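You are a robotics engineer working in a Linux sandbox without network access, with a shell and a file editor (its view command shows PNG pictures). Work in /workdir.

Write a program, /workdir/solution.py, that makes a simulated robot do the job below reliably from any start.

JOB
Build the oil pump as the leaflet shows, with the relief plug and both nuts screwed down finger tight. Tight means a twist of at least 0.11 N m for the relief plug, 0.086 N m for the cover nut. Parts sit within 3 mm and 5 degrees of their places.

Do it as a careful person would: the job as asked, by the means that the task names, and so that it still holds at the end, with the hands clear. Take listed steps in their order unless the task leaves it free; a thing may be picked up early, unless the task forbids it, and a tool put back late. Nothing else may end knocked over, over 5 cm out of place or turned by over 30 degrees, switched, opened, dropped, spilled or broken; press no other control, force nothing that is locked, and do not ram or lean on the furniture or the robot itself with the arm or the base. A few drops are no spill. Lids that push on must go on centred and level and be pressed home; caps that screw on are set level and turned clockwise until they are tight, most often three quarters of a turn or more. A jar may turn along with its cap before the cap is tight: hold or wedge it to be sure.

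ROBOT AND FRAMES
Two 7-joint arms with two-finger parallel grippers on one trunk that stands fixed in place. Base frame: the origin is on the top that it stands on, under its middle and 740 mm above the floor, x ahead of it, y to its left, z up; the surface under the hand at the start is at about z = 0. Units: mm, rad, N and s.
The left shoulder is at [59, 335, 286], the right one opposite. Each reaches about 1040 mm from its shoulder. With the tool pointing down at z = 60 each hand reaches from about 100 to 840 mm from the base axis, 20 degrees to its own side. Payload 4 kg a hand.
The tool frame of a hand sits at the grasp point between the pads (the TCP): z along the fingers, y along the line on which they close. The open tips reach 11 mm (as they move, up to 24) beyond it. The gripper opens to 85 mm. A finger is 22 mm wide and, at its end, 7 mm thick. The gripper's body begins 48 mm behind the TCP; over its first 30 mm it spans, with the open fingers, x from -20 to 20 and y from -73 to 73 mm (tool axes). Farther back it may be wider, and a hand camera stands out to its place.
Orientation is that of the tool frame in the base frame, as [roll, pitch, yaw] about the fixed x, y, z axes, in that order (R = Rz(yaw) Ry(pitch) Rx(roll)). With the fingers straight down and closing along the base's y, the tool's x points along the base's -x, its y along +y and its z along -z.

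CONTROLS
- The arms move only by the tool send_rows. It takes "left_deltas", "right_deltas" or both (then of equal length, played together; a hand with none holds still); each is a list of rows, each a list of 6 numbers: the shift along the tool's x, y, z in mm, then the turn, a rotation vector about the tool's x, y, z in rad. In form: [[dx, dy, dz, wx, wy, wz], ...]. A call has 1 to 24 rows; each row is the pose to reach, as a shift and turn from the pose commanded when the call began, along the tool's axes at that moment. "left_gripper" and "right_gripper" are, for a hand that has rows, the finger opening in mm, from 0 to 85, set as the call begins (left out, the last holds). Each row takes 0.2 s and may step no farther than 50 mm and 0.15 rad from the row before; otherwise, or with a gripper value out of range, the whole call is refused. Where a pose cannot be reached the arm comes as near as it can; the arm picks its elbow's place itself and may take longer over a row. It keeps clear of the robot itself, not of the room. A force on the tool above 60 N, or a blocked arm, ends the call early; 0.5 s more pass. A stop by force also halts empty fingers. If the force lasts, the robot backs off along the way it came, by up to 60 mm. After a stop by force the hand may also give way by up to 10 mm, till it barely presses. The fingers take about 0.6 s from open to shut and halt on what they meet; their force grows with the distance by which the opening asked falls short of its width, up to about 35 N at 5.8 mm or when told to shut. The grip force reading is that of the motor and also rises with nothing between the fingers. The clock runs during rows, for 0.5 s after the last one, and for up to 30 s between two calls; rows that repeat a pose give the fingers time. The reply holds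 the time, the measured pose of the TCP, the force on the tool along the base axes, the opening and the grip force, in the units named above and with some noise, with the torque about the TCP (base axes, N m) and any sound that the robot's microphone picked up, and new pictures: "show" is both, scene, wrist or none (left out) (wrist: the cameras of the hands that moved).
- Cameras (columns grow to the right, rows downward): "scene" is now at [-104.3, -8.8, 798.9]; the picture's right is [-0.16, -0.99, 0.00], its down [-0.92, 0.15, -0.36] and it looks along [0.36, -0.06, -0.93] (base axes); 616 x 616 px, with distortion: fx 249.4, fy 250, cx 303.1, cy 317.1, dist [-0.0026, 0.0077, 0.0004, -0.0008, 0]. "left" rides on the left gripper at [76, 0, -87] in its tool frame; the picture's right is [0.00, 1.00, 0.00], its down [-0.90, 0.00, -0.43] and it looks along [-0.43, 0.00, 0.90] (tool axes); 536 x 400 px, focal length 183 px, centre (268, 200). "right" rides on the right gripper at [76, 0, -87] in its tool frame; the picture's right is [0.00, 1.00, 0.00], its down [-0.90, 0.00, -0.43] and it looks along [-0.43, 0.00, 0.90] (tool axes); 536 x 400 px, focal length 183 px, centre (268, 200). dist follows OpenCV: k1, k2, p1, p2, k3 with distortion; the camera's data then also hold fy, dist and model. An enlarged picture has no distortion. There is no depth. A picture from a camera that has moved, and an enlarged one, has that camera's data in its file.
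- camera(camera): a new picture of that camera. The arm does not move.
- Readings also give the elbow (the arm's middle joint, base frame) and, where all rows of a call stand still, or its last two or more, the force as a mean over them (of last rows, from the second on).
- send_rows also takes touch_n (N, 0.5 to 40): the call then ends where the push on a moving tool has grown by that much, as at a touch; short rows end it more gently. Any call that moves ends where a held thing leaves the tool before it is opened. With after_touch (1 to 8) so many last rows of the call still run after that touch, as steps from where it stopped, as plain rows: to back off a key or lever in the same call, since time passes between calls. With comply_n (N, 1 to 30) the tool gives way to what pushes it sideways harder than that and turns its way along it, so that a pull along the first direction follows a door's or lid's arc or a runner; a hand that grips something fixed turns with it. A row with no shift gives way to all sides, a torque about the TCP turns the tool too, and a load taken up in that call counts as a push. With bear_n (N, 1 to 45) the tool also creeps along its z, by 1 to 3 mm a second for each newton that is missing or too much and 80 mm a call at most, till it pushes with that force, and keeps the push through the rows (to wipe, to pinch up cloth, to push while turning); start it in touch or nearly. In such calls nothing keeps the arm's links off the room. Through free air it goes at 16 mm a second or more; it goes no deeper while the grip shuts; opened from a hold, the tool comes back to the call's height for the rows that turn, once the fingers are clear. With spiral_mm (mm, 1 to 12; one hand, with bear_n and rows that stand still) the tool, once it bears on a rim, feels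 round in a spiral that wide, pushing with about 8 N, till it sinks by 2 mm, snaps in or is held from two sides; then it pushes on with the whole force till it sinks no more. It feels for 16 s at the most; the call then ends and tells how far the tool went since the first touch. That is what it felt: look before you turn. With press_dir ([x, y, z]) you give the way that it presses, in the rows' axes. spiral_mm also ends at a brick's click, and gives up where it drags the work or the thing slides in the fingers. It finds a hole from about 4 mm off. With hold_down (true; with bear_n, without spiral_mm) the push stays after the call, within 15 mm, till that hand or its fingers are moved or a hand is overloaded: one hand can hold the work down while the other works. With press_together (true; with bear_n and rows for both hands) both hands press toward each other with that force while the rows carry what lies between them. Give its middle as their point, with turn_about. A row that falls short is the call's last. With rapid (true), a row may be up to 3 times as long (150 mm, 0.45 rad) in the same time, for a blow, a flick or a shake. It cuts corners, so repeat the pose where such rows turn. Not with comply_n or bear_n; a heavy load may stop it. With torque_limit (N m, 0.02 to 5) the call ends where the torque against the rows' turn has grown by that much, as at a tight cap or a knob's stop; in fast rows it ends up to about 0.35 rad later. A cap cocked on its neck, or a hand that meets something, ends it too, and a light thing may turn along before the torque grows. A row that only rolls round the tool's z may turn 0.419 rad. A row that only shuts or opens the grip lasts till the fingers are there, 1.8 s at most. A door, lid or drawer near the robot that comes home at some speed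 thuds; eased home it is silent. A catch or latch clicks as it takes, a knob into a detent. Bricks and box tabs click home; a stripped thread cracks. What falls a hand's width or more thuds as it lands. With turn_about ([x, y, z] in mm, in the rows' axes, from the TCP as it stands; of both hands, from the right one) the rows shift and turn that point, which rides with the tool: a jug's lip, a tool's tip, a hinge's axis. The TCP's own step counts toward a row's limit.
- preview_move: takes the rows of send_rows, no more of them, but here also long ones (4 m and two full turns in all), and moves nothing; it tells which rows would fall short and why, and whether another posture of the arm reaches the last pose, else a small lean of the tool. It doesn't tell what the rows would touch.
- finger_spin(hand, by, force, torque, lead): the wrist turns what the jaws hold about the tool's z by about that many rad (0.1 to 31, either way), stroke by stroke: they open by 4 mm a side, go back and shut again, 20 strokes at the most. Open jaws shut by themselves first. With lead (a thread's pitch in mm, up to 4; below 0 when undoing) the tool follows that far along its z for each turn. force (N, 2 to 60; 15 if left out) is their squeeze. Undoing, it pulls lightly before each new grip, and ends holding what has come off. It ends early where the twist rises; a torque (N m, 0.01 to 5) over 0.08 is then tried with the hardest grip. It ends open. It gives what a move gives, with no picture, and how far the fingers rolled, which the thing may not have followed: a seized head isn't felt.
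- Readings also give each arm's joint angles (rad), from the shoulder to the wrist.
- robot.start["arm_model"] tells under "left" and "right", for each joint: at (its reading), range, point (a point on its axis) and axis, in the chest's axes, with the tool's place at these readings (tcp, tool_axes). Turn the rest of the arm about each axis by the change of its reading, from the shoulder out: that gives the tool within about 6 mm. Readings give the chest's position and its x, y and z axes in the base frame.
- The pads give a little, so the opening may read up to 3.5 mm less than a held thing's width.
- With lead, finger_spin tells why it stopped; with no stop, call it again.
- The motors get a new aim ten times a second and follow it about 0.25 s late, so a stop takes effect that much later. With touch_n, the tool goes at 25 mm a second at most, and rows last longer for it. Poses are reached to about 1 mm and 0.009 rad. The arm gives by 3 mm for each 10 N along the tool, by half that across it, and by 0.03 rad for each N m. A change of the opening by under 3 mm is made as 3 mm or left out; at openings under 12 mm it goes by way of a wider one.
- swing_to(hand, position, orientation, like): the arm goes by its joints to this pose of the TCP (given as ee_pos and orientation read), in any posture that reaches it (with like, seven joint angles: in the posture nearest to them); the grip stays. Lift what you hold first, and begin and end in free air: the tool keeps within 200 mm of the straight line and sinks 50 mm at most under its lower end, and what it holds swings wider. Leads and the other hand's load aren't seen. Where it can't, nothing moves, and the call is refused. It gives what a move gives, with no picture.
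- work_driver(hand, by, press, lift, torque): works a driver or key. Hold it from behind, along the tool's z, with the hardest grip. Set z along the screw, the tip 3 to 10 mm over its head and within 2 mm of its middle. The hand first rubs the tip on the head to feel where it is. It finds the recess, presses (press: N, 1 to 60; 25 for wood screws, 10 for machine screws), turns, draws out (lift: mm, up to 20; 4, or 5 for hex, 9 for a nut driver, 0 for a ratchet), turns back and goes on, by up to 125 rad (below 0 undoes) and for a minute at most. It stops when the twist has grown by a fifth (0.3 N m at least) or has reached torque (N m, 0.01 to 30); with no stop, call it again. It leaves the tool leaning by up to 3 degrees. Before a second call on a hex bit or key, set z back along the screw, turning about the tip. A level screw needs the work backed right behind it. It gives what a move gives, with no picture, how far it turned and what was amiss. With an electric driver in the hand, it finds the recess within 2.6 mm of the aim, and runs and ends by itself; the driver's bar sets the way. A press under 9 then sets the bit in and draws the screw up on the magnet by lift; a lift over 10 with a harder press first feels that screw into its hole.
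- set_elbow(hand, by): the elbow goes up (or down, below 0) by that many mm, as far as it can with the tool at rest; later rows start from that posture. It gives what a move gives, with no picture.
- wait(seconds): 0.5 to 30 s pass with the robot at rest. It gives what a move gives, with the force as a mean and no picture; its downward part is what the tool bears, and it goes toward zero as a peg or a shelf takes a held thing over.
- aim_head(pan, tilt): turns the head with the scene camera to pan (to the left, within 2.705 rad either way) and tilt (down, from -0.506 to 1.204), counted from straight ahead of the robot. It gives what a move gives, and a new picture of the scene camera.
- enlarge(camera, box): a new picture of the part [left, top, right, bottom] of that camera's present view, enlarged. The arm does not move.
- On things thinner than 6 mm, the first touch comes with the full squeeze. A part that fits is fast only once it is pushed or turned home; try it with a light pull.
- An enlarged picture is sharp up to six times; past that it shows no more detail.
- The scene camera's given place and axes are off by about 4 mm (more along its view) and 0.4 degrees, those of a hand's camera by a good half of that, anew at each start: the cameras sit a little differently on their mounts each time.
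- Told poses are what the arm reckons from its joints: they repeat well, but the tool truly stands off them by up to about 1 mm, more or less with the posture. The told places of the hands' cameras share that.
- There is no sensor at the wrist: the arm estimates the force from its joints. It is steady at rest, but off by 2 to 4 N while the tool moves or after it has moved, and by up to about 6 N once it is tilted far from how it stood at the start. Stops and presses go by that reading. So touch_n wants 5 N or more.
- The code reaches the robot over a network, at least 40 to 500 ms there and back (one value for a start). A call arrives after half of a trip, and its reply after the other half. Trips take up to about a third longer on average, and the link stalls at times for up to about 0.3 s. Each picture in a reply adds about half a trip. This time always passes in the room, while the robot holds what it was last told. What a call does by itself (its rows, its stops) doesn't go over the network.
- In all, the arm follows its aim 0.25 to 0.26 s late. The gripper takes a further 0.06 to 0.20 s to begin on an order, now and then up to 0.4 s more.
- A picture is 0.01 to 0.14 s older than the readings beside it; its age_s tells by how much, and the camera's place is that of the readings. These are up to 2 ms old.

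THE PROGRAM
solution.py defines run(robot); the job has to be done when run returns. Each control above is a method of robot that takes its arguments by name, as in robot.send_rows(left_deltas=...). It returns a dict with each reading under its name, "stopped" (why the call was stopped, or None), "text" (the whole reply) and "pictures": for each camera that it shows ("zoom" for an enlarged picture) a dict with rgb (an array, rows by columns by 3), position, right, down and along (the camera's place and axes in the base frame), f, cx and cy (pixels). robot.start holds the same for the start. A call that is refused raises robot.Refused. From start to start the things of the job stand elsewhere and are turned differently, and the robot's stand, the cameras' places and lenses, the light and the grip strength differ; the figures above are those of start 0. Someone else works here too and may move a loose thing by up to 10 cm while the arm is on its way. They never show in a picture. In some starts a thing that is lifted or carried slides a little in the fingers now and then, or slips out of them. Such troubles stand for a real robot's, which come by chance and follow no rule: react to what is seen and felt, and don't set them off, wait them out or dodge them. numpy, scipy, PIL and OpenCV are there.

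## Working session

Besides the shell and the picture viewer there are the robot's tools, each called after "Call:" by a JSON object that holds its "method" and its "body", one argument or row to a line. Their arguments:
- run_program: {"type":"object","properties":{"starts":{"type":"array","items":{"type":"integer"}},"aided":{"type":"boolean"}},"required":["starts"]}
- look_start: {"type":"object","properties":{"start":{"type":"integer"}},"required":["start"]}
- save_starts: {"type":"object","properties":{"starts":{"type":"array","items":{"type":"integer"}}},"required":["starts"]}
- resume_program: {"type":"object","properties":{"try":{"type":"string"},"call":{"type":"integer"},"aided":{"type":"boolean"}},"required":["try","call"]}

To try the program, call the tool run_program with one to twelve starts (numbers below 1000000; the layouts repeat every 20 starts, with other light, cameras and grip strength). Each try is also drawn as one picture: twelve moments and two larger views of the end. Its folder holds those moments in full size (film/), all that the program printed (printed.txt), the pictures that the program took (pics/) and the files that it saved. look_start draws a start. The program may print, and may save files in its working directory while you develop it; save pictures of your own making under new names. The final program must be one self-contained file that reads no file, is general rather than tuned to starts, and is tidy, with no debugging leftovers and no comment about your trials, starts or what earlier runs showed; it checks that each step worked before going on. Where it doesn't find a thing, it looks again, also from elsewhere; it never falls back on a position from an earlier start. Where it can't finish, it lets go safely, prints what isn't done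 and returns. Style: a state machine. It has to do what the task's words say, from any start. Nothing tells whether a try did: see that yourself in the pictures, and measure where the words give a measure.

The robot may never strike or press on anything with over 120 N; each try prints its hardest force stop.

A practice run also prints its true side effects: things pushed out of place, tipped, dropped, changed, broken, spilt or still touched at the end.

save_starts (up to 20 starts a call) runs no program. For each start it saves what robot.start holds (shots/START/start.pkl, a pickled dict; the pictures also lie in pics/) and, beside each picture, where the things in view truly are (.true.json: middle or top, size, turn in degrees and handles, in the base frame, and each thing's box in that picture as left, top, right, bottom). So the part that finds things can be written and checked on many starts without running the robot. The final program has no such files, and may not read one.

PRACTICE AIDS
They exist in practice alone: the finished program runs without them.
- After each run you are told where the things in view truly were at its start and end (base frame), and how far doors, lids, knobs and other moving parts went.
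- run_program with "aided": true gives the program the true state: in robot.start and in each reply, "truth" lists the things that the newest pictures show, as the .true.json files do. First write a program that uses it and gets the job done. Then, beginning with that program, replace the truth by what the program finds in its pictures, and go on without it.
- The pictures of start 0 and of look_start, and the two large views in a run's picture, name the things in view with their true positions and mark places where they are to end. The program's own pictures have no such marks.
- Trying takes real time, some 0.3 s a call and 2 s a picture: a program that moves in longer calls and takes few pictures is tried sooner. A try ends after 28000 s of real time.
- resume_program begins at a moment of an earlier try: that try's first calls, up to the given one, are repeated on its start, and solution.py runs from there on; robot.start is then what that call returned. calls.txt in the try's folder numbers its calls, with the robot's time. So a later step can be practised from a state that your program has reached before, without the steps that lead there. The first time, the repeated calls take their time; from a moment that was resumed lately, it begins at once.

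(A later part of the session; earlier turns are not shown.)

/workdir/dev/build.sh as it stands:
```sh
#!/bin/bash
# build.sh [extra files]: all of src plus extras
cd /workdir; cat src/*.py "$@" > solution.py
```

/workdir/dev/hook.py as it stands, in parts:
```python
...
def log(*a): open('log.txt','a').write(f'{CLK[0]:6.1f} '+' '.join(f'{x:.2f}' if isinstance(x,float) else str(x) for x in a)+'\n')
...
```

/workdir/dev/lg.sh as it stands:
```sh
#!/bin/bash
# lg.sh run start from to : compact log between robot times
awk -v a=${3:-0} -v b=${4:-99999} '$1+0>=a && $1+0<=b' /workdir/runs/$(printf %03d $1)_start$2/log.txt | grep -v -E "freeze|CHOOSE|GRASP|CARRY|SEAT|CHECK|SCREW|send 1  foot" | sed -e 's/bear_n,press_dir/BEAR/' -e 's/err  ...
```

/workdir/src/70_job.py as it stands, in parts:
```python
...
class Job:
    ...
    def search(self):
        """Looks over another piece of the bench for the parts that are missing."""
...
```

View /workdir/dev/v.png

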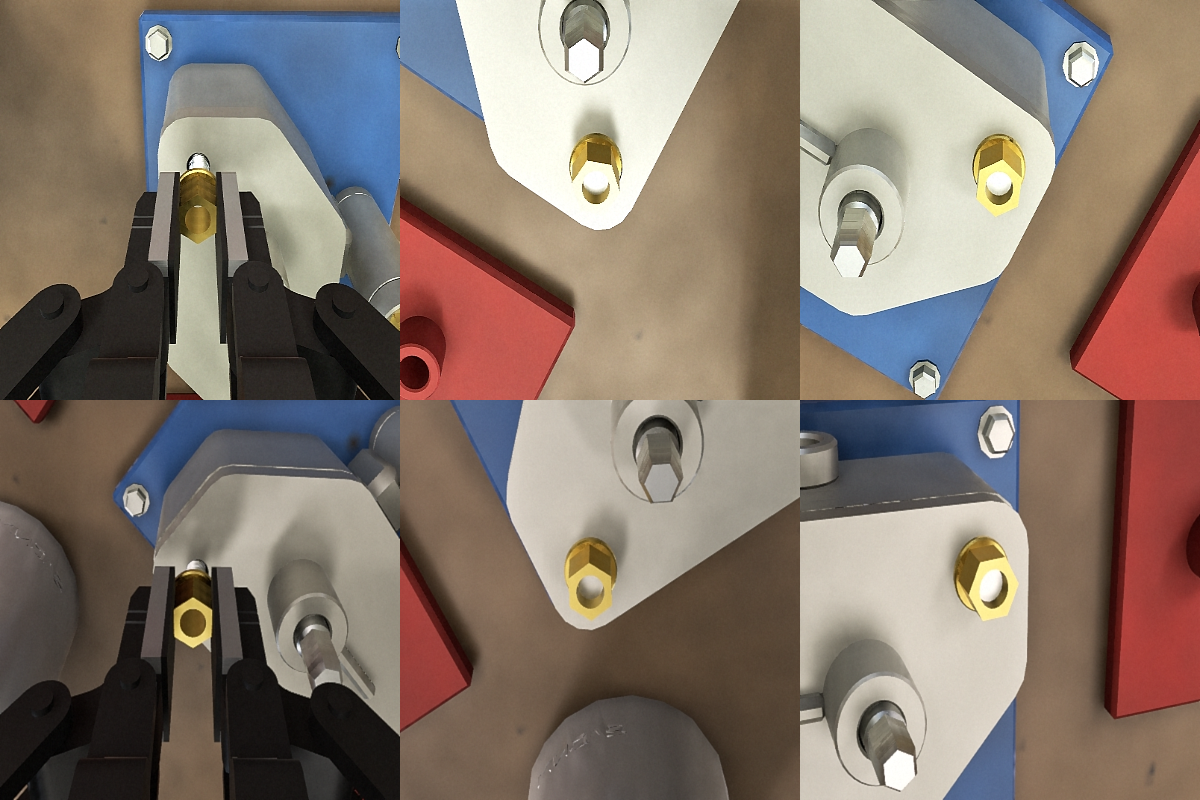

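Call:
{"method": "run_program", "body": {
  "starts": [182,183,190,191,192,193,194,198,185,195,196,189]
}}

```text
start 182: the program ran to its end; ended at 1261 s after 404 calls; force stops 0; side effects: none; picture: runs/048_start182/film.png
truly, at the start (base frame, mm): drive gear middle [266.0, -237.0, 55.0], turned 78.0 degrees; idler gear middle [184.0, -84.0, 23.0], turned 99.0 degrees; relief plunger middle [445.0, -118.0, 10.0], turned 62.0 degrees; pump cover middle [393.0, 22.0, 14.0], turned -136.0 degrees; relief plug middle [312.0, -374.0, 21.0], turned 102.0 degrees; cover nut middle [397.0, -286.0, 6.0], turned 116.0 degrees; cover nut middle [432.0, -384.0, 6.0], turned 102.0 degrees; leaflet middle [613.0, -266.0, 133.0], turned -87.0 degrees; relief valve holder middle [246.0, -416.0, 11.0], turned -107.0 degrees; brake cleaner can middle [680.0, -700.0, 108.0], turned -70.0 degrees; oil filter middle [680.0, 230.0, 55.0], turned -90.0 degrees
truly, at the end (base frame, mm): drive gear middle [300.0, -153.0, 61.0], turned 86.0 degrees; relief plunger middle [366.0, -170.0, 28.0], turned 82.0 degrees; pump cover middle [300.0, -170.0, 71.0], turned -90.0 degrees; relief plug middle [366.0, -170.0, 82.0], turned 136.0 degrees; cover nut middle [276.0, -118.0, 71.0], turned 140.0 degrees; cover nut middle [324.0, -222.0, 71.0], turned 126.0 degrees; relief valve holder middle [246.0, -416.0, 11.0], turned -107.0 degrees
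The pump is built.
clock 1260 views 105 real 1514

start 183: the program ran to its end; ended at 1464 s after 528 calls; force stops 0; side effects: none; picture: runs/048_start183/film.png
truly, at the start (base frame, mm): drive gear middle [221.0, -193.0, 43.0], turned 60.0 degrees; idler gear middle [147.0, -58.0, 13.0], turned -161.0 degrees; relief plunger middle [426.0, -181.0, 10.0], turned 152.0 degrees; relief spring middle [353.0, -147.0, 28.0], turned -82.0 degrees; pump cover middle [422.0, 90.0, 14.0], turned 39.0 degrees; relief plug middle [375.0, -204.0, 23.0], turned -40.0 degrees; cover nut middle [361.0, -68.0, 6.0], turned -52.0 degrees; leaflet middle [594.0, -357.0, 133.0], turned -82.0 degrees; relief valve holder middle [295.0, -385.0, 11.0], turned -90.0 degrees; oil filter middle [680.0, 230.0, 55.0], turned -90.0 degrees; engine oil bottle middle [670.0, 350.0, 112.0], turned -82.0 degrees; pump gear holder middle [185.0, 28.0, 13.0], turned -55.0 degrees
truly, at the end (base frame, mm): drive gear middle [300.0, -153.0, 61.0], turned 66.0 degrees; relief plunger middle [366.0, -170.0, 28.0], turned 136.0 degrees; relief spring middle [366.0, -170.0, 54.0], turned 163.0 degrees; pump cover middle [300.0, -170.0, 71.0], turned -90.0 degrees; relief plug middle [366.0, -170.0, 82.0], turned 1.0 degrees; cover nut middle [324.0, -222.0, 71.0], turned -69.0 degrees; cover nut middle [276.0, -118.0, 71.0], turned 5.0 degrees
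Trouble: there is no way to take the relief spring as it lies
Trouble: there is no way to take the relief spring as it lies
Trouble: there is no way to take the relief spring as it lies
Trouble: there is no way to take the relief spring as it lies
Trouble: the cover nut is not where it was
The pump is built.
clock 1464 views 117 real 1731

start 190: the program ran to its end; ended at 1282 s after 374 calls; force stops 0; side effects: none; picture: runs/048_start190/film.png
truly, at the start (base frame, mm): drive gear middle [322.0, 161.0, 53.0], turned -27.0 degrees; idler gear middle [194.0, 133.0, 13.0], turned -117.0 degrees; relief plunger middle [457.0, -179.0, 10.0], turned -162.0 degrees; relief spring middle [199.0, -150.0, 16.0], turned 178.0 degrees; pump cover middle [601.0, 189.0, 14.0], turned 25.0 degrees; relief plug middle [307.0, -181.0, 11.0], turned -104.0 degrees; cover nut middle [458.0, -122.0, 6.0], turned -113.0 degrees; cover nut middle [361.0, -130.0, 18.0], turned -144.0 degrees; leaflet middle [624.0, -165.0, 133.0], turned -87.0 degrees; relief valve holder middle [295.0, -285.0, 11.0], turned -90.0 degrees; pump gear holder middle [297.0, 151.0, 13.0], turned -85.0 degrees
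truly, at the end (base frame, mm): drive gear middle [300.0, -53.0, 61.0], turned -36.0 degrees; idler gear middle [300.0, -87.0, 45.0], turned -161.0 degrees; relief plunger middle [366.0, -70.0, 28.0], turned -153.0 degrees; relief spring middle [366.0, -71.0, 54.0], turned 140.0 degrees; pump cover middle [300.0, -69.0, 71.0], turned -90.0 degrees; relief plug middle [366.0, -70.0, 82.0], turned -75.0 degrees; cover nut middle [324.0, -122.0, 71.0], turned -130.0 degrees; cover nut middle [276.0, -18.0, 71.0], turned -162.0 degrees
Trouble: the pump cover is not where it was
The pump is built.
clock 1282 views 93 real 1493

start 191: the program ran to its end; ended at 1521 s after 578 calls; force stops 0; side effects: none; picture: runs/048_start191/film.png
truly, at the start (base frame, mm): drive gear middle [508.0, 480.0, 43.0], turned -105.0 degrees; idler gear middle [392.0, 167.0, 19.0], turned 72.0 degrees; relief plunger middle [252.0, 348.0, 10.0], turned -73.0 degrees; relief spring middle [199.0, 60.0, 16.0], turned 90.0 degrees; pump cover middle [662.0, 195.0, 14.0], turned 63.0 degrees; relief plug middle [152.0, 191.0, 21.0], turned 45.0 degrees; cover nut middle [438.0, 245.0, 8.0], turned 131.0 degrees; cover nut middle [188.0, 1.0, 6.0], turned -162.0 degrees; leaflet middle [426.0, -66.0, 133.0], turned -142.0 degrees; pump gear holder middle [411.0, 452.0, 13.0], turned -150.0 degrees
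truly, at the end (base frame, mm): drive gear middle [316.0, 246.0, 61.0], turned -136.0 degrees; idler gear middle [292.0, 221.0, 45.0], turned -152.0 degrees; relief plunger middle [351.0, 187.0, 28.0], turned 105.0 degrees; relief spring middle [351.0, 186.0, 54.0], turned 165.0 degrees; pump cover middle [304.0, 234.0, 71.0], turned -135.0 degrees; relief plug middle [351.0, 187.0, 82.0], turned 31.0 degrees; cover nut middle [324.0, 287.0, 71.0], turned 108.0 degrees; cover nut middle [284.0, 180.0, 71.0], turned -85.0 degrees; brake cleaner can middle [198.0, -410.0, 108.0], turned -115.0 degrees
Trouble: the left hand was stopped on its way: stopped in row 6 (left hand): the held thing left the tool; the commanded pose is now the measured one
Trouble: the left hand was stopped on its way: stopped in row 9 (left hand): the held thing left the tool; the commanded pose is now the measured one
Trouble: the cover nut is not in its seat
The pump is built.
clock 1521 views 163 real 1766

start 192: the program ran to its end; ended at 1084 s after 344 calls; force stops 0; side effects: none; picture: runs/048_start192/film.png
truly, at the start (base frame, mm): drive gear middle [184.0, 423.0, 43.0], turned 47.0 degrees; idler gear middle [474.0, 201.0, 13.0], turned 158.0 degrees; relief plunger middle [391.0, -201.0, 10.0], turned -115.0 degrees; relief spring middle [428.0, 30.0, 16.0], turned 164.0 degrees; pump cover middle [486.0, 366.0, 14.0], turned 158.0 degrees; relief plug middle [318.0, -188.0, 11.0], turned -68.0 degrees; cover nut middle [203.0, -149.0, 6.0], turned 102.0 degrees; cover nut middle [182.0, -45.0, 6.0], turned -123.0 degrees; leaflet middle [561.0, -88.0, 133.0], turned -88.0 degrees; relief valve holder middle [298.0, -87.0, 11.0], turned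 -93.0 degrees; pump gear holder middle [297.0, 371.0, 13.0], turned -56.0 degrees; oil filter middle [680.0, 530.0, 55.0], turned -90.0 degrees
truly, at the end (base frame, mm): drive gear middle [300.0, 147.0, 61.0], turned 17.0 degrees; idler gear middle [300.0, 113.0, 45.0], turned 179.0 degrees; relief plunger middle [366.0, 130.0, 28.0], turned -81.0 degrees; relief spring middle [366.0, 130.0, 54.0], turned -180.0 degrees; pump cover middle [300.0, 131.0, 71.0], turned -90.0 degrees; relief plug middle [366.0, 130.0, 82.0], turned -44.0 degrees; cover nut middle [276.0, 182.0, 71.0], turned -102.0 degrees
The pump is built.
clock 1084 views 82 real 1308

start 193: the program ran to its end; ended at 1321 s after 500 calls; force stops 0; side effects: none; picture: runs/048_start193/film.png
truly, at the start (base frame, mm): drive gear middle [152.0, -219.0, 43.0], turned -173.0 degrees; idler gear middle [194.0, -56.0, 13.0], turned 77.0 degrees; relief plunger middle [226.0, -254.0, 10.0], turned -6.0 degrees; relief spring middle [446.0, -417.0, 26.0], turned 129.0 degrees; pump cover middle [180.0, 133.0, 14.0], turned -163.0 degrees; relief plug middle [614.0, -417.0, 11.0], turned -71.0 degrees; cover nut middle [336.0, -260.0, 18.0], turned -147.0 degrees; cover nut middle [582.0, -391.0, 6.0], turned 34.0 degrees; relief valve holder middle [416.0, -413.0, 11.0], turned -11.0 degrees; leaflet middle [653.0, -117.0, 133.0], turned -37.0 degrees; pump gear holder middle [137.0, -114.0, 13.0], turned -57.0 degrees
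truly, at the end (base frame, mm): drive gear middle [320.0, -179.0, 61.0], turned -149.0 degrees; idler gear middle [345.0, -203.0, 45.0], turned 78.0 degrees; relief plunger middle [379.0, -144.0, 29.0], turned -26.0 degrees; relief spring middle [379.0, -144.0, 55.0], turned 137.0 degrees; pump cover middle [332.0, -191.0, 71.0], turned -45.0 degrees; relief plug middle [379.0, -144.0, 82.0], turned -26.0 degrees; cover nut middle [279.0, -171.0, 71.0], turned -69.0 degrees; cover nut middle [386.0, -211.0, 71.0], turned 49.0 degrees; engine oil bottle middle [226.0, 438.0, 112.0], turned -37.0 degrees; copper grease can middle [64.0, 601.0, 108.0], turned -60.0 degrees; brake fluid bottle middle [0.0, 679.0, 88.0], turned -45.0 degrees; oil filter middle [318.0, 361.0, 55.0], turned -45.0 degrees
Trouble: the relief plunger is not home
Trouble: the relief plunger is not where it was
Trouble: the relief plunger is not home
Trouble: the relief spring is not home
Trouble: the right hand was stopped on its way: stopped in row 13 (right hand): the held thing left the tool; the commanded pose is now the measured one
The pump is built.
clock 1321 views 136 real 1606

start 194: the program ran to its end; ended at 1379 s after 399 calls; force stops 0; side effects: none; picture: runs/048_start194/film.png
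truly, at the start (base frame, mm): drive gear middle [349.0, 157.0, 43.0], turned -169.0 degrees; idler gear middle [313.0, 421.0, 23.0], turned -153.0 degrees; relief plunger middle [80.0, 101.0, 10.0], turned 99.0 degrees; relief spring middle [188.0, -32.0, 16.0], turned 103.0 degrees; pump cover middle [438.0, 399.0, 14.0], turned -7.0 degrees; relief plug middle [145.0, 35.0, 11.0], turned 19.0 degrees; cover nut middle [190.0, 229.0, 6.0], turned 91.0 degrees; cover nut middle [340.0, -30.0, 16.0], turned -64.0 degrees; leaflet middle [556.0, -102.0, 133.0], turned -93.0 degrees; relief valve holder middle [316.0, -97.0, 11.0], turned -110.0 degrees; engine oil bottle middle [620.0, 650.0, 112.0], turned -82.0 degrees; pump gear holder middle [282.0, 346.0, 13.0], turned -95.0 degrees; oil filter middle [630.0, 530.0, 55.0], turned -90.0 degrees
truly, at the end (base frame, mm): drive gear middle [250.0, 147.0, 61.0], turned -155.0 degrees; idler gear middle [250.0, 113.0, 45.0], turned 101.0 degrees; pump cover middle [251.0, 130.0, 71.0], turned -90.0 degrees; relief plug middle [316.0, 130.0, 82.0], turned 1.0 degrees; cover nut middle [226.0, 182.0, 71.0], turned 96.0 degrees; cover nut middle [274.0, 78.0, 71.0], turned -22.0 degrees
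Trouble: the pump cover is not where it was
The pump is built.
clock 1378 views 86 real 1601

start 198: the program ran to its end; ended at 1340 s after 407 calls; force stops 0; side effects: none; picture: runs/048_start198/film.png
truly, at the start (base frame, mm): drive gear middle [348.0, 402.0, 19.0], turned -92.0 degrees; idler gear middle [253.0, 477.0, 23.0], turned -123.0 degrees; relief plunger middle [355.0, 305.0, 10.0], turned 72.0 degrees; relief spring middle [199.0, -113.0, 6.0], turned -10.0 degrees; pump cover middle [421.0, 462.0, 14.0], turned -102.0 degrees; relief plug middle [327.0, 237.0, 23.0], turned -1.0 degrees; cover nut middle [378.0, 206.0, 6.0], turned 29.0 degrees; cover nut middle [253.0, -156.0, 6.0], turned -34.0 degrees; leaflet middle [552.0, 143.0, 133.0], turned -84.0 degrees; relief valve holder middle [164.0, -3.0, 11.0], turned -100.0 degrees; pump gear holder middle [217.0, 423.0, 13.0], turned -83.0 degrees
truly, at the end (base frame, mm): drive gear middle [250.0, 197.0, 61.0], turned -150.0 degrees; idler gear middle [250.0, 163.0, 45.0], turned 168.0 degrees; relief plunger middle [316.0, 180.0, 28.0], turned 54.0 degrees; pump cover middle [250.0, 180.0, 71.0], turned -90.0 degrees; relief plug middle [316.0, 180.0, 82.0], turned 0.0 degrees; cover nut middle [274.0, 128.0, 71.0], turned 19.0 degrees; cover nut middle [226.0, 232.0, 71.0], turned 2.0 degrees; pump gear holder middle [217.0, 423.0, 13.0], turned -83.0 degrees
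Trouble: the cover nut is not where it was
The pump is built.
clock 1340 views 92 real 1541

start 185: the program ran to its end; ended at 1314 s after 464 calls; force stops 0; side effects: none; picture: runs/048_start185/film.png
truly, at the start (base frame, mm): drive gear middle [194.0, 212.0, 43.0], turned 122.0 degrees; idler gear middle [449.0, 31.0, 13.0], turned -117.0 degrees; relief plunger middle [175.0, -175.0, 10.0], turned -55.0 degrees; relief spring middle [228.0, 107.0, 6.0], turned 89.0 degrees; pump cover middle [570.0, 285.0, 14.0], turned 57.0 degrees; relief plug middle [218.0, 5.0, 11.0], turned -88.0 degrees; cover nut middle [295.0, -52.0, 18.0], turned 135.0 degrees; cover nut middle [361.0, -70.0, 8.0], turned -8.0 degrees; leaflet middle [610.0, -99.0, 133.0], turned -92.0 degrees; pump gear holder middle [295.0, 245.0, 13.0], turned -90.0 degrees; relief valve holder middle [295.0, -185.0, 11.0], turned -90.0 degrees; oil filter middle [680.0, 430.0, 55.0], turned -90.0 degrees
truly, at the end (base frame, mm): drive gear middle [300.0, 46.0, 61.0], turned 107.0 degrees; idler gear middle [300.0, 13.0, 45.0], turned -52.0 degrees; relief plunger middle [366.0, 30.0, 28.0], turned -9.0 degrees; relief spring middle [366.0, 29.0, 54.0], turned -63.0 degrees; pump cover middle [300.0, 29.0, 71.0], turned -90.0 degrees; relief plug middle [366.0, 30.0, 82.0], turned 30.0 degrees; cover nut middle [324.0, -22.0, 71.0], turned 140.0 degrees; cover nut middle [276.0, 82.0, 71.0], turned 170.0 degrees
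The pump is built.
clock 1314 views 103 real 1563

start 195: the program ran to its end; ended at 1509 s after 487 calls; force stops 0; side effects: none; picture: runs/048_start195/film.png
truly, at the start (base frame, mm): drive gear middle [348.0, 113.0, 55.0], turned 140.0 degrees; idler gear middle [193.0, 271.0, 13.0], turned -149.0 degrees; relief plunger middle [214.0, 15.0, 10.0], turned -145.0 degrees; relief spring middle [273.0, -27.0, 28.0], turned -60.0 degrees; pump cover middle [544.0, 296.0, 14.0], turned 162.0 degrees; relief plug middle [508.0, -169.0, 11.0], turned -99.0 degrees; cover nut middle [437.0, -227.0, 18.0], turned 86.0 degrees; cover nut middle [360.0, 5.0, 18.0], turned 161.0 degrees; leaflet middle [627.0, -119.0, 133.0], turned -90.0 degrees; pump gear holder middle [295.0, 245.0, 13.0], turned -90.0 degrees; relief valve holder middle [408.0, -216.0, 11.0], turned -70.0 degrees; oil filter middle [680.0, 430.0, 55.0], turned -90.0 degrees; engine oil bottle middle [670.0, 550.0, 112.0], turned -82.0 degrees
truly, at the end (base frame, mm): drive gear middle [300.0, 47.0, 61.0], turned 143.0 degrees; relief plunger middle [366.0, 30.0, 28.0], turned -146.0 degrees; pump cover middle [300.0, 31.0, 71.0], turned -90.0 degrees; relief plug middle [366.0, 30.0, 82.0], turned 32.0 degrees; cover nut middle [324.0, -22.0, 71.0], turned -7.0 degrees; cover nut middle [276.0, 82.0, 71.0], turned 169.0 degrees
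Trouble: the relief plug is not where it was
Trouble: there is no way to take the cover nut as it lies
The pump is built.
clock 1509 views 116 real 1752

start 196: the program ran to its end; ended at 1150 s after 379 calls; force stops 0; side effects: none; picture: runs/048_start196/film.png
truly, at the start (base frame, mm): drive gear middle [227.0, 210.0, 43.0], turned -17.0 degrees; idler gear middle [447.0, 163.0, 13.0], turned 107.0 degrees; relief plunger middle [351.0, -3.0, 10.0], turned 133.0 degrees; relief spring middle [382.0, -228.0, 16.0], turned -163.0 degrees; pump cover middle [517.0, 304.0, 14.0], turned -153.0 degrees; relief plug middle [226.0, -160.0, 11.0], turned -77.0 degrees; cover nut middle [140.0, -93.0, 16.0], turned -94.0 degrees; cover nut middle [222.0, 156.0, 6.0], turned 8.0 degrees; leaflet middle [595.0, -70.0, 133.0], turned -92.0 degrees; pump gear holder middle [295.0, 345.0, 13.0], turned -90.0 degrees; relief valve holder middle [184.0, -67.0, 11.0], turned -67.0 degrees; oil filter middle [680.0, 530.0, 55.0], turned -90.0 degrees; engine oil bottle middle [670.0, 650.0, 112.0], turned -82.0 degrees
truly, at the end (base frame, mm): drive gear middle [300.0, 147.0, 61.0], turned -22.0 degrees; idler gear middle [300.0, 113.0, 45.0], turned 109.0 degrees; relief plunger middle [366.0, 130.0, 28.0], turned 151.0 degrees; pump cover middle [301.0, 130.0, 71.0], turned -90.0 degrees; relief plug middle [366.0, 130.0, 82.0], turned 30.0 degrees; cover nut middle [324.0, 78.0, 71.0], turned -55.0 degrees; cover nut middle [276.0, 182.0, 71.0], turned -74.0 degrees
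Trouble: the right hand was stopped on its way: stopped in row 14 (right hand): the arm was blocked (arm near the robot's body); the commanded pose is now the measured one
Trouble: the cover nut is not home
The pump is built.
clock 1150 views 86 real 1371

start 189: the program ran to its end; ended at 1574 s after 561 calls; force stops 0; side effects: none; picture: runs/048_start189/film.png
truly, at the start (base frame, mm): drive gear middle [334.0, 230.0, 43.0], turned 134.0 degrees; idler gear middle [380.0, 400.0, 13.0], turned -82.0 degrees; relief plunger middle [76.0, 44.0, 10.0], turned -158.0 degrees; relief spring middle [315.0, 120.0, 16.0], turned 11.0 degrees; pump cover middle [351.0, 531.0, 14.0], turned 111.0 degrees; relief plug middle [266.0, 176.0, 23.0], turned 68.0 degrees; cover nut middle [100.0, 199.0, 8.0], turned 114.0 degrees; cover nut middle [284.0, -79.0, 6.0], turned -172.0 degrees; leaflet middle [496.0, 120.0, 133.0], turned -93.0 degrees; relief valve holder middle [195.0, 15.0, 11.0], turned -90.0 degrees; oil filter middle [580.0, 630.0, 55.0], turned -90.0 degrees; engine oil bottle middle [570.0, 750.0, 112.0], turned -82.0 degrees; pump gear holder middle [195.0, 445.0, 13.0], turned -90.0 degrees; brake cleaner can middle [580.0, -300.0, 108.0], turned -70.0 degrees
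truly, at the end (base frame, mm): drive gear middle [200.0, 247.0, 61.0], turned -133.0 degrees; idler gear middle [200.0, 213.0, 45.0], turned -138.0 degrees; relief spring middle [265.0, 230.0, 54.0], turned 30.0 degrees; pump cover middle [200.0, 230.0, 71.0], turned -90.0 degrees; relief plug middle [266.0, 230.0, 82.0], turned -15.0 degrees; cover nut middle [176.0, 282.0, 71.0], turned 139.0 degrees; cover nut middle [224.0, 178.0, 71.0], turned -161.0 degrees; pump gear holder middle [195.0, 445.0, 13.0], turned -90.0 degrees
Trouble: the left hand was stopped on its way: stopped in row 4 (left hand): the held thing left the tool; the commanded pose is now the measured one
Trouble: the left hand was stopped on its way: stopped in row 8 (left hand): the held thing left the tool; the commanded pose is now the measured one
Trouble: the left hand was stopped on its way: stopped in row 17 (left hand): the held thing left the tool; the commanded pose is now the measured one
Trouble: there is no way to take the cover nut as it lies
Trouble: there is no way to take the cover nut as it lies
The pump is built.
clock 1574 views 124 real 1916
```

```bash
cd /workdir && grep -n -B12 -A22 "TROUBLE" runs/048_start196/log.txt | sed -e 's/  */ /g' | cut -c1-230 | head -60; echo; grep -E "DRAG|TROUBLE|plan|spot.*spring|BEAR|bear" runs/048_start183/log.txt | sed -e 's/  */ /g' -e 's/err \[[^]]*\] \[[^]]*\]//' | awk '$1>380 && $1<860' | cut -c1-170
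```

```text
1- 0.0 START drive gear None
2- 16.4 swing left [ 0.17 0.21 0.54 1.34 -0.11 1.61 -2.79] -> [-0.86 -0.08 0.1 1.54 0.01 1.68 1.85] 14.10
3- 21.0 swing right [ 0.58 0.27 -0.21 1.26 0.05 1.62 2.36] -> [-0.84 -0.08 0.12 1.54 0.01 1.68 1.86] 4.60
4- 21.0 SURVEY drive gear None
5- 21.0 MAP drive gear None
6- 21.0 CALIBRATE drive gear None
7- 50.8 cal 7 [299.49 129.71 0. ] -90.21 0.76 [-0.12 -1.02 2.21] [-0.01 -0.17 -0.07]
8- 61.2 swing left [-1.23 -0.07 -0.24 1.53 -0.02 1.68 1.9 ] -> [-1.01 -0.07 -0.03 1.54 -0.01 1.68 1.88] 1.50
9- 83.0 send 16 at [277.1 148.2 148.1] err [-0.34 0.02 0.36] [-0.15 0.02 -0.28] w 85.30 F [ 1.2 -1.6 0. ] stopped in row 14 (right hand): the arm was blocked (arm near the robot's body) stops so far: 1
10: 83.0 TROUBLE calibrate Trouble("the right hand was stopped on its way: stopped in row 14 (right hand): the arm was blocked (arm near the robot's body); the commanded pose is now the measured one")
11- 83.0 RECOVER drive gear right
12- 83.0 SURVEY drive gear right
13- 89.8 swing right [-0.61 -0.09 0.31 1.55 0.03 1.68 1.83] -> [-0.9 -0.08 0.06 1.54 0.01 1.68 1.86] 1.50
14- 89.8 MAP drive gear None
15- 89.8 CALIBRATE drive gear None
16- 118.7 cal 22 [300.13 129.36 0. ] -90.00 0.78 [-1.04 -0.13 -2.79] [-0.01 0.01 -0.07]
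17- 118.7 MAP drive gear right
18- 118.7 spots 16 [('gear', 501, 336, 0.7), ('gear', 222, 211, 0.7), ('gear', 55, 508, 0.4), ('gear', 432, 169, 0.6), ('cover', 515, 303, 1.0), ('plung', 349, -3, 1.0), ('plung', 217, 155, 1.0), ('plung', 138, -92, 0.9), ('gear',
19- 140.8 spot 27 cover [515.55 302.87 8. ] 0.95 -> cover [516.15 303.66 14. ] t0 0.71
20- 168.4 spot 30 gear [437.39 160.19 25. ] 1.00 -> gear [446.3 162.31 12.5 ] t0 0.68
21- 187.9 spot 33 plunger [349.87 -3.67 12. ] 1.00 -> plunger [350.21 -4. 10. ] t0 0.81
22- 203.8 spot 36 plunger [217.74 155.06 12. ] 1.00 -> nut [221.49 155.47 6. ] t0 0.81
23- 219.3 swing right [-2.11 0.6 -2.07 1.51 0.55 1.89 1.05] -> [-1.02 -0.07 -0.05 1.54 -0. 1.68 1.87] 6.00
24- 239.3 spot 39 gear [224.39 209.68 25. ] 0.80 -> gear [226.47 209.54 43. ] t0 0.69
25- 264.2 spot 42 plunger [138.92 -92.93 12. ] 0.88 -> nut [139.82 -93.53 16. ] t0 0.80
26- 279.2 spot 45 plunger [ 225.85 -160.66 12. ] 0.92 -> plug [ 225.59 -160.16 10.4 ] t0 0.75
27- 299.2 spot 48 spring [ 380.58 -228.85 15. ] 0.84 -> spring [ 380.64 -227.72 16. ] t0 0.88
28- 299.2 CHOOSE drive gear right
29- 299.2 plan right seat gear [226.47 209.54 43. ] t0 lean 0.00 w 12 26.00 tips 42.00
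30- 299.2 GRASP drive gear right
31- 308.6 hover 51 0.69 [ 0.17 0.42 -0.02] [-0.35 0.01 -0.07]
32- 311.6 send 8 touch_n at [227.75 209.58 66.2 ] err [-0.85 0.88 0.28] [-0.22 0.04 0. ] w 26.50 F [ 1.5 -0.5 -0.6] stops so far: 1

 383.4 send 11 bear_n,press_dir foot [ 0.2 65.67 65.06]  w 13.70 F [-0.9 -2.6 10.1] 
 393.4 plan right seat plunger [ 424.93 -181.61 9.91] t0 lean 0.12 w 14 28.00 tips 14.50
 393.4 DRAG relief spring right
 414.9 send 5 bear_n,press_dir at [ 353.75 -132.31 65.1 ]  w 0.00 F [-1.3 0.6 11.2] 
 419.4 send 15 bear_n,press_dir at [345.05 -98.81 47.8 ]  w 0.00 F [ 0.3 -0.8 0.2] 
 439.6 spot 65 spring [ 346.04 -122.77 28. ] 2.00 -> spring [ 347.52 -133.18 18.52] t89 0.59
 439.6 plan right seat plunger [ 424.93 -181.61 9.91] t0 lean 0.12 w 14 28.00 tips 14.50
 439.6 DRAG relief spring right
 453.9 send 5 bear_n,press_dir at [ 350.15 -126.81 47.1 ]  w 0.00 F [ 0.1 -0.4 10.8] 
 458.5 send 15 bear_n,press_dir at [341.05 -95.91 46.9 ]  w 0.00 F [ 2.8 -5.3 9.4] 
 481.3 spot 68 spring [ 341.18 -109.52 18.52] 2.00 -> spring [ 337.22 -100.36 16.57] t89 0.50
 481.3 plan right seat plunger [ 424.93 -181.61 9.91] t0 lean 0.12 w 14 28.00 tips 14.50
 481.3 DRAG relief spring right
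 506.7 send 5 bear_n,press_dir at [ 336.7 -100.6 48.1]  w 0.00 F [0.4 1.2 9.6] 
 511.1 send 14 bear_n,press_dir at [ 365.3 -118.4 48.2]  w 0.00 F [-2.6 2.4 10.9] 
 529.2 spot 71 spring [ 358.44 -112.61 16.57] 2.00 -> spring [ 361.39 -120.34 16.45] t89 0.53
 529.2 plan right seat plunger [ 424.93 -181.61 9.91] t0 lean 0.12 w 14 28.00 tips 14.50
 529.2 DRAG relief spring left
 552.0 send 5 bear_n,press_dir at [ 362.95 -119.51 48.5 ]  w 0.00 F [-0.1 0. 9.7] 
 555.3 send 9 bear_n,press_dir at [ 357.55 -102.71 48.1 ]  w 0.00 F [ 1.4 -5.5 9.2] 
 577.5 spot 74 spring [ 357.77 -106.81 16.45] 2.00 -> spring [ 356.8 -101.44 18.36] t90 0.57
 577.5 plan right STAGE spring [ 356.8 -101.44 18.36] t90 lean 45.47 w 13 27.00 tips 5.39
 619.4 spot 79 spring [500. -40. 16.] 2.00 -> spring [500.08 -39.78 16. ] t0 0.87
 619.4 plan right seat spring [500.08 -39.78 16. ] t0 lean 0.00 w 13 27.00 tips 20.00
 637.4 send 12 bear_n,press_dir foot [ 0.37 66.41 58.61]  w 12.90 F [-1.5 -2.8 9.4] 
 647.5 plan right STAGE plug [ 374.63 -203.52 22.4 ] t0 lean 15.00 w 22 36.00 tips 5.52
 689.4 plan right seat plug [501. -39.44 10.4 ] t0 lean 0.00 w 22 36.00 tips 10.60
 708.2 send 5 bear_n,press_dir foot [ 0.32 66.16 76.35]  w 21.80 F [-1.5 -1.4 10.1] 
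 714.9 send 14 bear_n,press_dir foot [-0.29 66.39 75.55]  w 21.80 F [-2.1 -1. 9.7] 
 851.5 plan right seat cover [422.04 89.8 14. ] t0 lean 0.00 w 26 40.00 tips 11.50
```

```bash
cd /workdir && sed -n 12,24p runs/048_start196/calls.txt | cut -c1-260; grep -l "arm was blocked" runs/*/log.txt runs/*/printed.txt; cat dev/res.sh; grep -n -A14 "nut is not home\|cover nut is not" runs/048_start196/log.txt | head -5; dev/lg.sh 48 196 640 1150 200 | grep -v -E "hover|in hand|pump|swing" | head -50
```

```text
12 24.2 s enlarge
13 29.5 s preview_move
14 33.6 s send_rows
15 33.6 s enlarge
16 33.8 s preview_move
17 37.6 s send_rows
18 37.7 s enlarge
19 37.9 s preview_move
20 41.6 s send_rows
21 41.7 s enlarge
22 41.9 s preview_move
23 46.5 s send_rows
24 50.8 s send_rows
runs/031_start9/log.txt
runs/037_start5/log.txt
runs/048_start196/log.txt
runs/031_start9/printed.txt
runs/048_start196/printed.txt
#!/bin/bash
# res.sh rundir call state [extras]
cd /workdir; f=$(printf "runs/$1/s%04d_$3.z" $2); echo "FROZEN=('$(base64 -w0 $f)','${3^^}',$2)" > /tmp/frozen.py; shift 3
dev/build.sh dev/hook.py /tmp/frozen.py "$@"
 643.8 send 8 touch_n at [139.8 -94.3 37.5] w 27.60 F [1.5 0.1 0.7] stops so far: 1
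 644.9 send 1 at [139.8 -94.4 37.5] w 12.70 F [1.4 0. 0.6] stops so far: 1
 649.1 send 17 foot [51.14 23.17 79.92] w 12.70 F [1.2 -0.4 0.6] stops so far: 1
 650.8 send 3 foot [52.07 24.7 74.68] w 12.70 F [1.3 0. 0.7] stops so far: 1
 652.4 send 5 BEAR foot [52.11 24.47 72.88] w 12.70 F [-0.2 0.6 9. ] stops so far: 1
 658.8 send 14 BEAR foot [51.34 25.17 72.08] w 12.70 F [0.2 2. 8.9] stops so far: 1
 660.9 send 4 foot [51.39 25.04 72.08] w 12.70 F [4.3 -0.7 -7.2] stops so far: 1
 691.9 spin (6.283185307179586, 1.25, 0.15) foot [51.68 24.66 71.08] tilt 0.73 w 20.00 6.28 3 None [-1.85 -0.57 -2.32 2.07 -0.61 0.75 2.62] [107. 103. 637.]
 722.5 spin (6.283185307179586, 1.25, 0.15) foot [51.49 25.18 69.88] tilt 0.78 w 20.00 6.28 3 None [-1.8 -0.61 -2.23 2.07 -0.7 0.79 2.72] [99. 89. 629.]
 753.9 spin (6.283185307179586, 1.25, 0.15) foot [51.9 24.76 68.78] tilt 0.76 w 20.00 6.28 3 None [-1.8 -0.61 -2.23 2.07 -0.7 0.78 2.72] [100. 88. 628.]
 784.5 spin (6.283185307179586, 1.25, 0.15) foot [51.87 25.41 67.88] tilt 1.14 w 20.00 6.28 3 None [-1.81 -0.6 -2.24 2.08 -0.7 0.77 2.72] [102. 91. 630.]
 785.7 send 3 foot [51.02 25.47 66.89] w 20.00 F [0.2 -0.4 -0.1] stops so far: 1
 816.5 spin (6.283185307179586, 1.25, 0.15) foot [51.25 25.44 66.29] tilt 0.81 w 20.00 6.28 3 None [-1.79 -0.62 -2.24 2.06 -0.69 0.78 2.69] [99. 84. 626.]
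 841.2 spin (6.283185307179586, 1.25, 0.15) foot [51.19 24.66 65.78] tilt 0.80 w 20.00 2.55 3 the twist at the wrist rose to the torque asked for [-1.64 -0.77 -1.95 2.06 -0.89 0.96 1.65] [67. 32. 583.
 850.6 in seat 77 0.86 [0.29 0.43 0.53] turn [0.1 0.34 -10.11] colour 1.00
 850.6 plan right seat nut [221.49 155.47 6. ] t0 lean 0.00 w 13.10 27.10 tips 3.35
 868.7 send 8 touch_n at [221.75 155.28 27.8 ] w 27.30 F [1. 0.2 1.7] stops so far: 1
 869.8 send 1 at [221.65 155.38 27.9 ] w 12.70 F [0.8 0.3 2. ] stops so far: 1
 873.2 send 13 foot [-51.64 -23.76 79.79] w 12.70 F [-0.1 -1.2 -1.3] stops so far: 1
 874.9 send 3 foot [-52.73 -23.28 75.91] w 12.70 F [0.4 -0.7 -0.6] stops so far: 1
 876.5 send 5 BEAR foot [-52.3 -21.57 73.91] w 12.70 F [2.5 -1.6 9.6] stops so far: 1
 883.0 send 14 BEAR foot [-51.7 -23.36 72.71] w 12.70 F [-2.2 -3.8 8.2] stops so far: 1
 885.0 send 4 foot [-51.7 -23.36 72.71] w 12.70 F [-1.1 -1.4 -4.4] stops so far: 1
 918.4 spin (6.283185307179586, 1.25, 0.15) foot [-51.64 -24.31 72.81] tilt 0.68 w 20.00 6.28 3 None [-1.44 -1.13 -1.83 1.36 -1.09 1.45 -1.32] [-2. 49. 458.]
 951.4 spin (6.283185307179586, 1.25, 0.15) foot [-51. -22.63 73.41] tilt 0.30 w 21.30 6.28 3 None [-1.48 -1.05 -1.98 1.37 -0.96 1.33 -1.37] [11. 35. 491.]
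 952.5 send 3 foot [-51.81 -23.94 69.81] w 21.30 F [0.9 0. -0.1] stops so far: 1
 983.3 spin (6.283185307179586, 1.25, 0.15) foot [-52.12 -23.69 68.61] tilt 0.40 w 20.00 6.28 3 None [-1.43 -1.18 -1.76 1.37 -1.16 1.48 -1.29] [-9. 55. 441.]
1018.6 spin (6.283185307179586, 1.25, 0.15) foot [-51.75 -23.36 69.41] tilt 0.69 w 20.80 6.28 3 None [-1.45 -1.1 -1.88 1.38 -1.06 1.39 -1.33] [1. 44. 469.]
1019.8 send 3 foot [-51.23 -23.04 66.71] w 20.80 F [0.7 0.8 -0.3] stops so far: 1
1055.3 spin (6.283185307179586, 1.25, 0.15) foot [-47.32 -10.6 68.51] tilt 0.64 w 0.00 4.54 2 the grip shut on nothing [-1.84 -0.81 -2.77 1.37 -0.3 1.02 -0.03] [124. -29. 573.]
1081.3 in seat 81 0.86 [0.11 -0.36 0.76] turn [0.12 0.16 19.67] colour 1.00
1081.3 plan right seat nut [275.34 181.69 71.76] t0 lean 0.20 w 13.10 27.10 tips 3.35
1093.9 send 8 touch_n at [275.85 181.88 93.8 ] w 27.30 F [0.4 -0.5 0.5] stops so far: 1
1095.8 send 1 at [275.85 181.88 94. ] w 12.70 F [0.2 -1.1 3. ] stops so far: 1
1097.1 send 4 foot [-52.07 -23.75 66.02] w 12.70 F [1.6 1.3 -7.1] stops so far: 1
1128.9 spin (6.283185307179586, 1.25, 0.15) foot [-51.3 -24.24 66.33] tilt 0.92 w 20.00 5.62 4 the twist at the wrist rose to the torque asked for [-1.77 -0.83 -2.67 1.38 -0.41 1.04 0.52] [105. -21. 5
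1138.2 in seat 84 0.83 [0.25 -0.3 -0.22] turn [0.02 0.11 -14.29] colour 1.00
1138.2 FINISH right
```

```bash
cd /workdir && cat > dev/t16.py <<'E'
import glob,re,numpy as np
rows=[]
for f in sorted(glob.glob('runs/03[7-9]*/log.txt')+glob.glob('runs/04*/log.txt')+glob.glob('runs/05*/log.txt')):
    pump=None; cur=None
    for l in open(f):
        m=re.search(r' cal \d+ \[([^\]]*)\] (\S+)',l)
        if m: pump=(np.array(m[1].split(),float),np.radians(float(m[2])))
        m=re.search(r'SCREW (.*) (left|right)',l)
        if m and pump: cur=dict(f=f[5:-8],kind=m[1],side=m[2],stray=0,end='',j3=0,el=[]); rows.append(cur)
        m=re.search(r'spin \(.*?\) foot \[([^\]]*)\] tilt (\S+) w \S+ \S+ \S+ (.*?) \[([^\]]*)\] \[([^\]]*)\]',l)
        if m and cur:
            ft=np.array(m[1].split(),float); seats=np.array([(0,66),(52,24),(-52,-24)]); d=np.linalg.norm(seats-ft[:2],axis=1); s=seats[d.argmin()]
            c,sn=np.cos(pump[1]),np.sin(pump[1]); p=pump[0][:2]+[c*s[0]-sn*s[1],sn*s[0]+c*s[1]]
            o=1 if cur['side']=='left' else -1
            cur.update(p=p*[1,o],stray=max(cur['stray'],d.min()),end=m[3][:18]); cur['el'].append(np.array(m[5].split(),float)*[1,o,1]); cur['j3']=max(cur['j3'],abs(float(m[4].split()[2])))
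rows=[r for r in rows if 'p' in r]
rows.sort(key=lambda r:r['p'][1])
import collections
B=collections.defaultdict(list)
for r in rows: B[int(r['p'][1]//50*50),int(r['p'][0]//100*100)].append(r)
for k,v in sorted(B.items()):
    print(k,len(v),'stray>2:',sum(r['stray']>2 for r in v),'max %.1f'%max(r['stray'] for r in v),'not twist:',sum('twist' not in r['end'] for r in v),'min elbow to mast',int(min(np.hypot(e[0]+30,e[1]) for r in v for e in r['el'])),'j3 %.2f'%max(r['j3'] for r in v))
for r in rows:
    if r['stray']>2.5 or 'twist' not in r['end']: print(r['f'],r['kind'],r['side'],r['p'].round(),round(r['stray'],1),r['end'],r['el'][-1],r['j3'])
E
python dev/t16.py; grep -h -B1 "arm was blocked" runs/031_start9/log.txt runs/037_start5/log.txt | grep -v TROUBLE | sed -e 's/  */ /g' | cut -c1-220
```

```text
(-300, 100) 4 stray>2: 2 max 3.8 not twist: 1 min elbow to mast 80 j3 0.84
(-250, 200) 3 stray>2: 1 max 18.0 not twist: 1 min elbow to mast 66 j3 2.81
(-200, 100) 2 stray>2: 0 max 0.9 not twist: 0 min elbow to mast 118 j3 0.29
(-200, 200) 8 stray>2: 2 max 14.2 not twist: 1 min elbow to mast 32 j3 2.77
(-200, 300) 2 stray>2: 0 max 1.9 not twist: 0 min elbow to mast 186 j3 0.33
(-150, 200) 3 stray>2: 1 max 15.5 not twist: 0 min elbow to mast 23 j3 2.75
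(-150, 300) 8 stray>2: 0 max 1.5 not twist: 0 min elbow to mast 67 j3 2.19
(-100, 200) 3 stray>2: 0 max 1.4 not twist: 0 min elbow to mast 175 j3 0.40
(-100, 300) 3 stray>2: 1 max 2.0 not twist: 0 min elbow to mast 100 j3 2.33
(-50, 200) 3 stray>2: 0 max 1.5 not twist: 0 min elbow to mast 336 j3 0.89
(-50, 300) 11 stray>2: 0 max 1.5 not twist: 0 min elbow to mast 87 j3 2.23
(0, 200) 4 stray>2: 0 max 1.1 not twist: 0 min elbow to mast 206 j3 0.44
(0, 300) 5 stray>2: 0 max 1.7 not twist: 0 min elbow to mast 125 j3 2.19
(50, 200) 8 stray>2: 1 max 3.3 not twist: 0 min elbow to mast 91 j3 2.38
(50, 300) 11 stray>2: 0 max 1.8 not twist: 0 min elbow to mast 102 j3 2.32
(100, 200) 2 stray>2: 0 max 0.7 not twist: 0 min elbow to mast 219 j3 0.69
(100, 300) 8 stray>2: 0 max 1.6 not twist: 0 min elbow to mast 169 j3 2.20
(150, 200) 6 stray>2: 0 max 1.7 not twist: 0 min elbow to mast 86 j3 2.13
(150, 300) 2 stray>2: 0 max 0.7 not twist: 0 min elbow to mast 276 j3 0.61
(200, 200) 2 stray>2: 0 max 1.1 not twist: 0 min elbow to mast 156 j3 2.13
(200, 300) 3 stray>2: 0 max 1.1 not twist: 0 min elbow to mast 184 j3 1.70
(250, 300) 1 stray>2: 0 max 0.8 not twist: 0 min elbow to mast 486 j3 1.01
040_start129 cover nut right [ 176. -282.] 2.6 the arm has no roo [246.   9. 485.] 0.84
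047_start169 cover nut right [ 177. -282.] 3.8 the twist at the w [136.   2. 539.] 0.35
047_start169 relief plug right [ 266. -229.] 18.0 the grip shut on n [125.  17. 560.] 2.81
048_start196 cover nut right [ 276. -181.] 14.2 the grip shut on n [124.  29. 573.] 2.77
040_start126 relief plug right [ 266. -130.] 15.5 the twist at the w [ 39.  21. 571.] 2.75
048_start194 cover nut left [274.  78.] 3.3 the twist at the w [207. 228. 667.] 1.09
1129.3 GRASP cover nut right
1140.7 send 16 at [ 395.09 -182.51 119.79] err [ 53.53 7. -42.85] [-0.25 -1.65 -1.54] w 30.80 F [-2. 0.5 0.4] stopped in row 13 (right hand): the arm was blocked (hand on something outside) the right wrist leant on somet
--
1146.6 GRASP cover nut right
1149.4 send 8 at [ 393.29 -183.21 118.69] err [ 53.3 5.49 -41.23] [-0.58 -1.77 -1.31] w 30.80 F [-0.9 1.2 -0.3] stopped in row 5 (right hand): the arm was blocked (hand on something outside) the right wrist leant on some
--
1150.9 GRASP cover nut right
1153.7 send 8 at [ 387.69 -186.01 122.99] err [ 58.78 0.25 -40.82] [-0.15 -0.42 0.04] w 30.80 F [-1.2 0.6 -0.7] stopped in row 4 (right hand): the arm was blocked (hand on something outside) the right wrist leant on some
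--
1159.8 GRASP cover nut right
1162.6 send 8 at [ 385.99 -186.21 122.69] err [ 59.3 -0.78 -39.52] [-0. -0.3 -0.19] w 30.80 F [-2.4 -0.7 0.3] stopped in row 4 (right hand): the arm was blocked the right wrist leant on something, up to 52 N: hardest pre
--
1164.3 GRASP cover nut right
1167.2 send 8 at [ 393.49 -183.21 120.09] err [ 54.36 5.59 -42.17] [-0.6 -1.49 -1.2 ] w 30.80 F [-0.8 1.5 0.2] stopped in row 5 (right hand): the arm was blocked (hand on something outside) the right wrist leant on somet
--
1168.9 GRASP cover nut right
1171.9 send 8 at [ 393.79 -182.91 118.49] err [ 52.98 6. -41.35] [-0.49 -1.88 -1.38] w 30.80 F [-2.3 0.9 1.1] stopped in row 5 (right hand): the arm was blocked (hand on something outside) the right wrist leant on someth
--
1173.5 GRASP cover nut right
1176.4 send 8 at [ 391.99 -183.51 120.69] err [ 55.5 4.57 -41.56] [-0.39 -1.21 -1.06] w 30.80 F [-2. 2. -0.4] stopped in row 5 (right hand): the arm was blocked (hand on something outside) the right wrist leant on someth
--
1182.5 GRASP cover nut right
1185.5 send 8 at [ 392.59 -185.21 120.29] err [ 54.39 3.41 -42.47] [-0.46 -1.61 -0.73] w 30.80 F [-1.7 0.2 0.1] stopped in row 5 (right hand): the arm was blocked (hand on something outside) the right wrist leant on some
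--
1187.2 GRASP cover nut right
1190.0 send 8 at [ 386.69 -185.81 123.99] err [ 60.15 -0.08 -40.59] [-0.04 0.04 -0.32] w 30.80 F [-1.2 0.4 -0.9] stopped in row 4 (right hand): the arm was blocked (hand on something outside) the right wrist leant on som
--
1191.4 GRASP cover nut right
1194.3 send 8 at [ 393.09 -183.51 118.59] err [ 53.23 5.13 -41.16] [-0.42 -1.76 -1.55] w 30.80 F [-1.1 0.2 1. ] stopped in row 5 (right hand): the arm was blocked (hand on something outside) the right wrist leant on some
--
1196.0 GRASP cover nut right
1198.8 send 8 at [ 387.49 -186.41 123.29] err [ 59.01 -0.2 -41.02] [-0.19 -0.3 -0.42] w 30.80 F [-2. 0.6 -0.7] stopped in row 4 (right hand): the arm was blocked the right wrist leant on something, up to 66 N: hardest pr
--
1200.4 GRASP cover nut right
1203.4 send 8 at [ 392.79 -182.71 117.99] err [ 53.11 5.67 -40.27] [-0.45 -1.76 -1.62] w 30.80 F [-2.2 1.6 -0.6] stopped in row 5 (right hand): the arm was blocked (hand on something outside) the right wrist leant on som
--
 423.8 send 5 foot [-18.11 -0.43 45.72] err [-0.33 -1.03 0.76] [ 0.04 -0.06 0.11] w 11.60 F [-0.6 -0.3 -2. ] 
 427.0 send 14 bear_n,press_dir foot [-17.59 0.07 24.38] err [-15.33 -0.33 15.88] [ 0. -0.17 0.15] w 11.60 F [-1.8 -0.3 1.1] stopped in row 13 (left hand): the arm was blocked (arm near the robot's body) stops so far: 1
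```

```bash
cd /workdir && grep -c -E "leant|hardest" runs/03[6-9]*/log.txt runs/04*/log.txt | grep -v ":0"; cat runs/04[078]*/log.txt runs/03[78]*/log.txt | grep -E "^ *[0-9.]+ +(!!|send)" | sed -e 's/.*F \[[^]]*\]//' -e 's/[0-9.-]\+/N/g' -e 's/  */ /g' | sort | uniq -c | sort -rn | cut -c1-220 | head -30
```

```text
runs/038_start10/log.txt:1
   4028  
    207  stops so far: N
     15  stopped in row N (left hand): the held thing left the tool
     14  left hand out of reach, approached as far as the arm can left hand out of reach, approached as far as the arm can: row N (row N: the arm would meet the robot's body; short by N mm and N rad)
     10  stopped in row N (right hand): the held thing left the tool
      4  N !! heard thud
      3  stopped in row N (right hand): TOUCH
      2  stopped in row N (left hand): the held thing left the tool stops so far: N
      2  stopped in row N (left hand): it sank and bears again, or is held from two sides the left tool went since the first touch: [N, N, N]
      1 N !! heard thud
      1  the left tool went since the first touch: [N, N, N] stops so far: N
      1  the left tool went since the first touch: [N, N, N]
      1  the left forearm leant on something, up to N N: 
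      1  stopped in row N (right hand): the held thing left the tool stops so far: N
      1  stopped in row N (right hand): the arm was blocked (arm near the robot's body) stops so far: N
      1  stopped in row N (left hand): the arm was blocked (arm near the robot's body) stops so far: N
      1  stopped in row N (left hand): TOUCH
      1  right hand out of reach, approached as far as the arm can right hand out of reach, approached as far as the arm can: row N (row N: the arm would meet the robot's body; short by N mm and N rad)
      1  right hand out of reach, approached as far as the arm can right hand out of reach, approached as far as the arm can: row N (row N: the arm would meet the other arm; short by N mm and N rad)
      1  left hand out of reach, approached as far as the arm can left hand out of reach, approached as far as the arm can: row N (row N: the arm would meet the other arm; short by N mm and N rad)
      1  left hand out of reach, approached as far as the arm can left hand out of reach, approached as far as the arm can: row N (row N: joint N at its end (N is at the shoulder); short by N mm and N rad)
```

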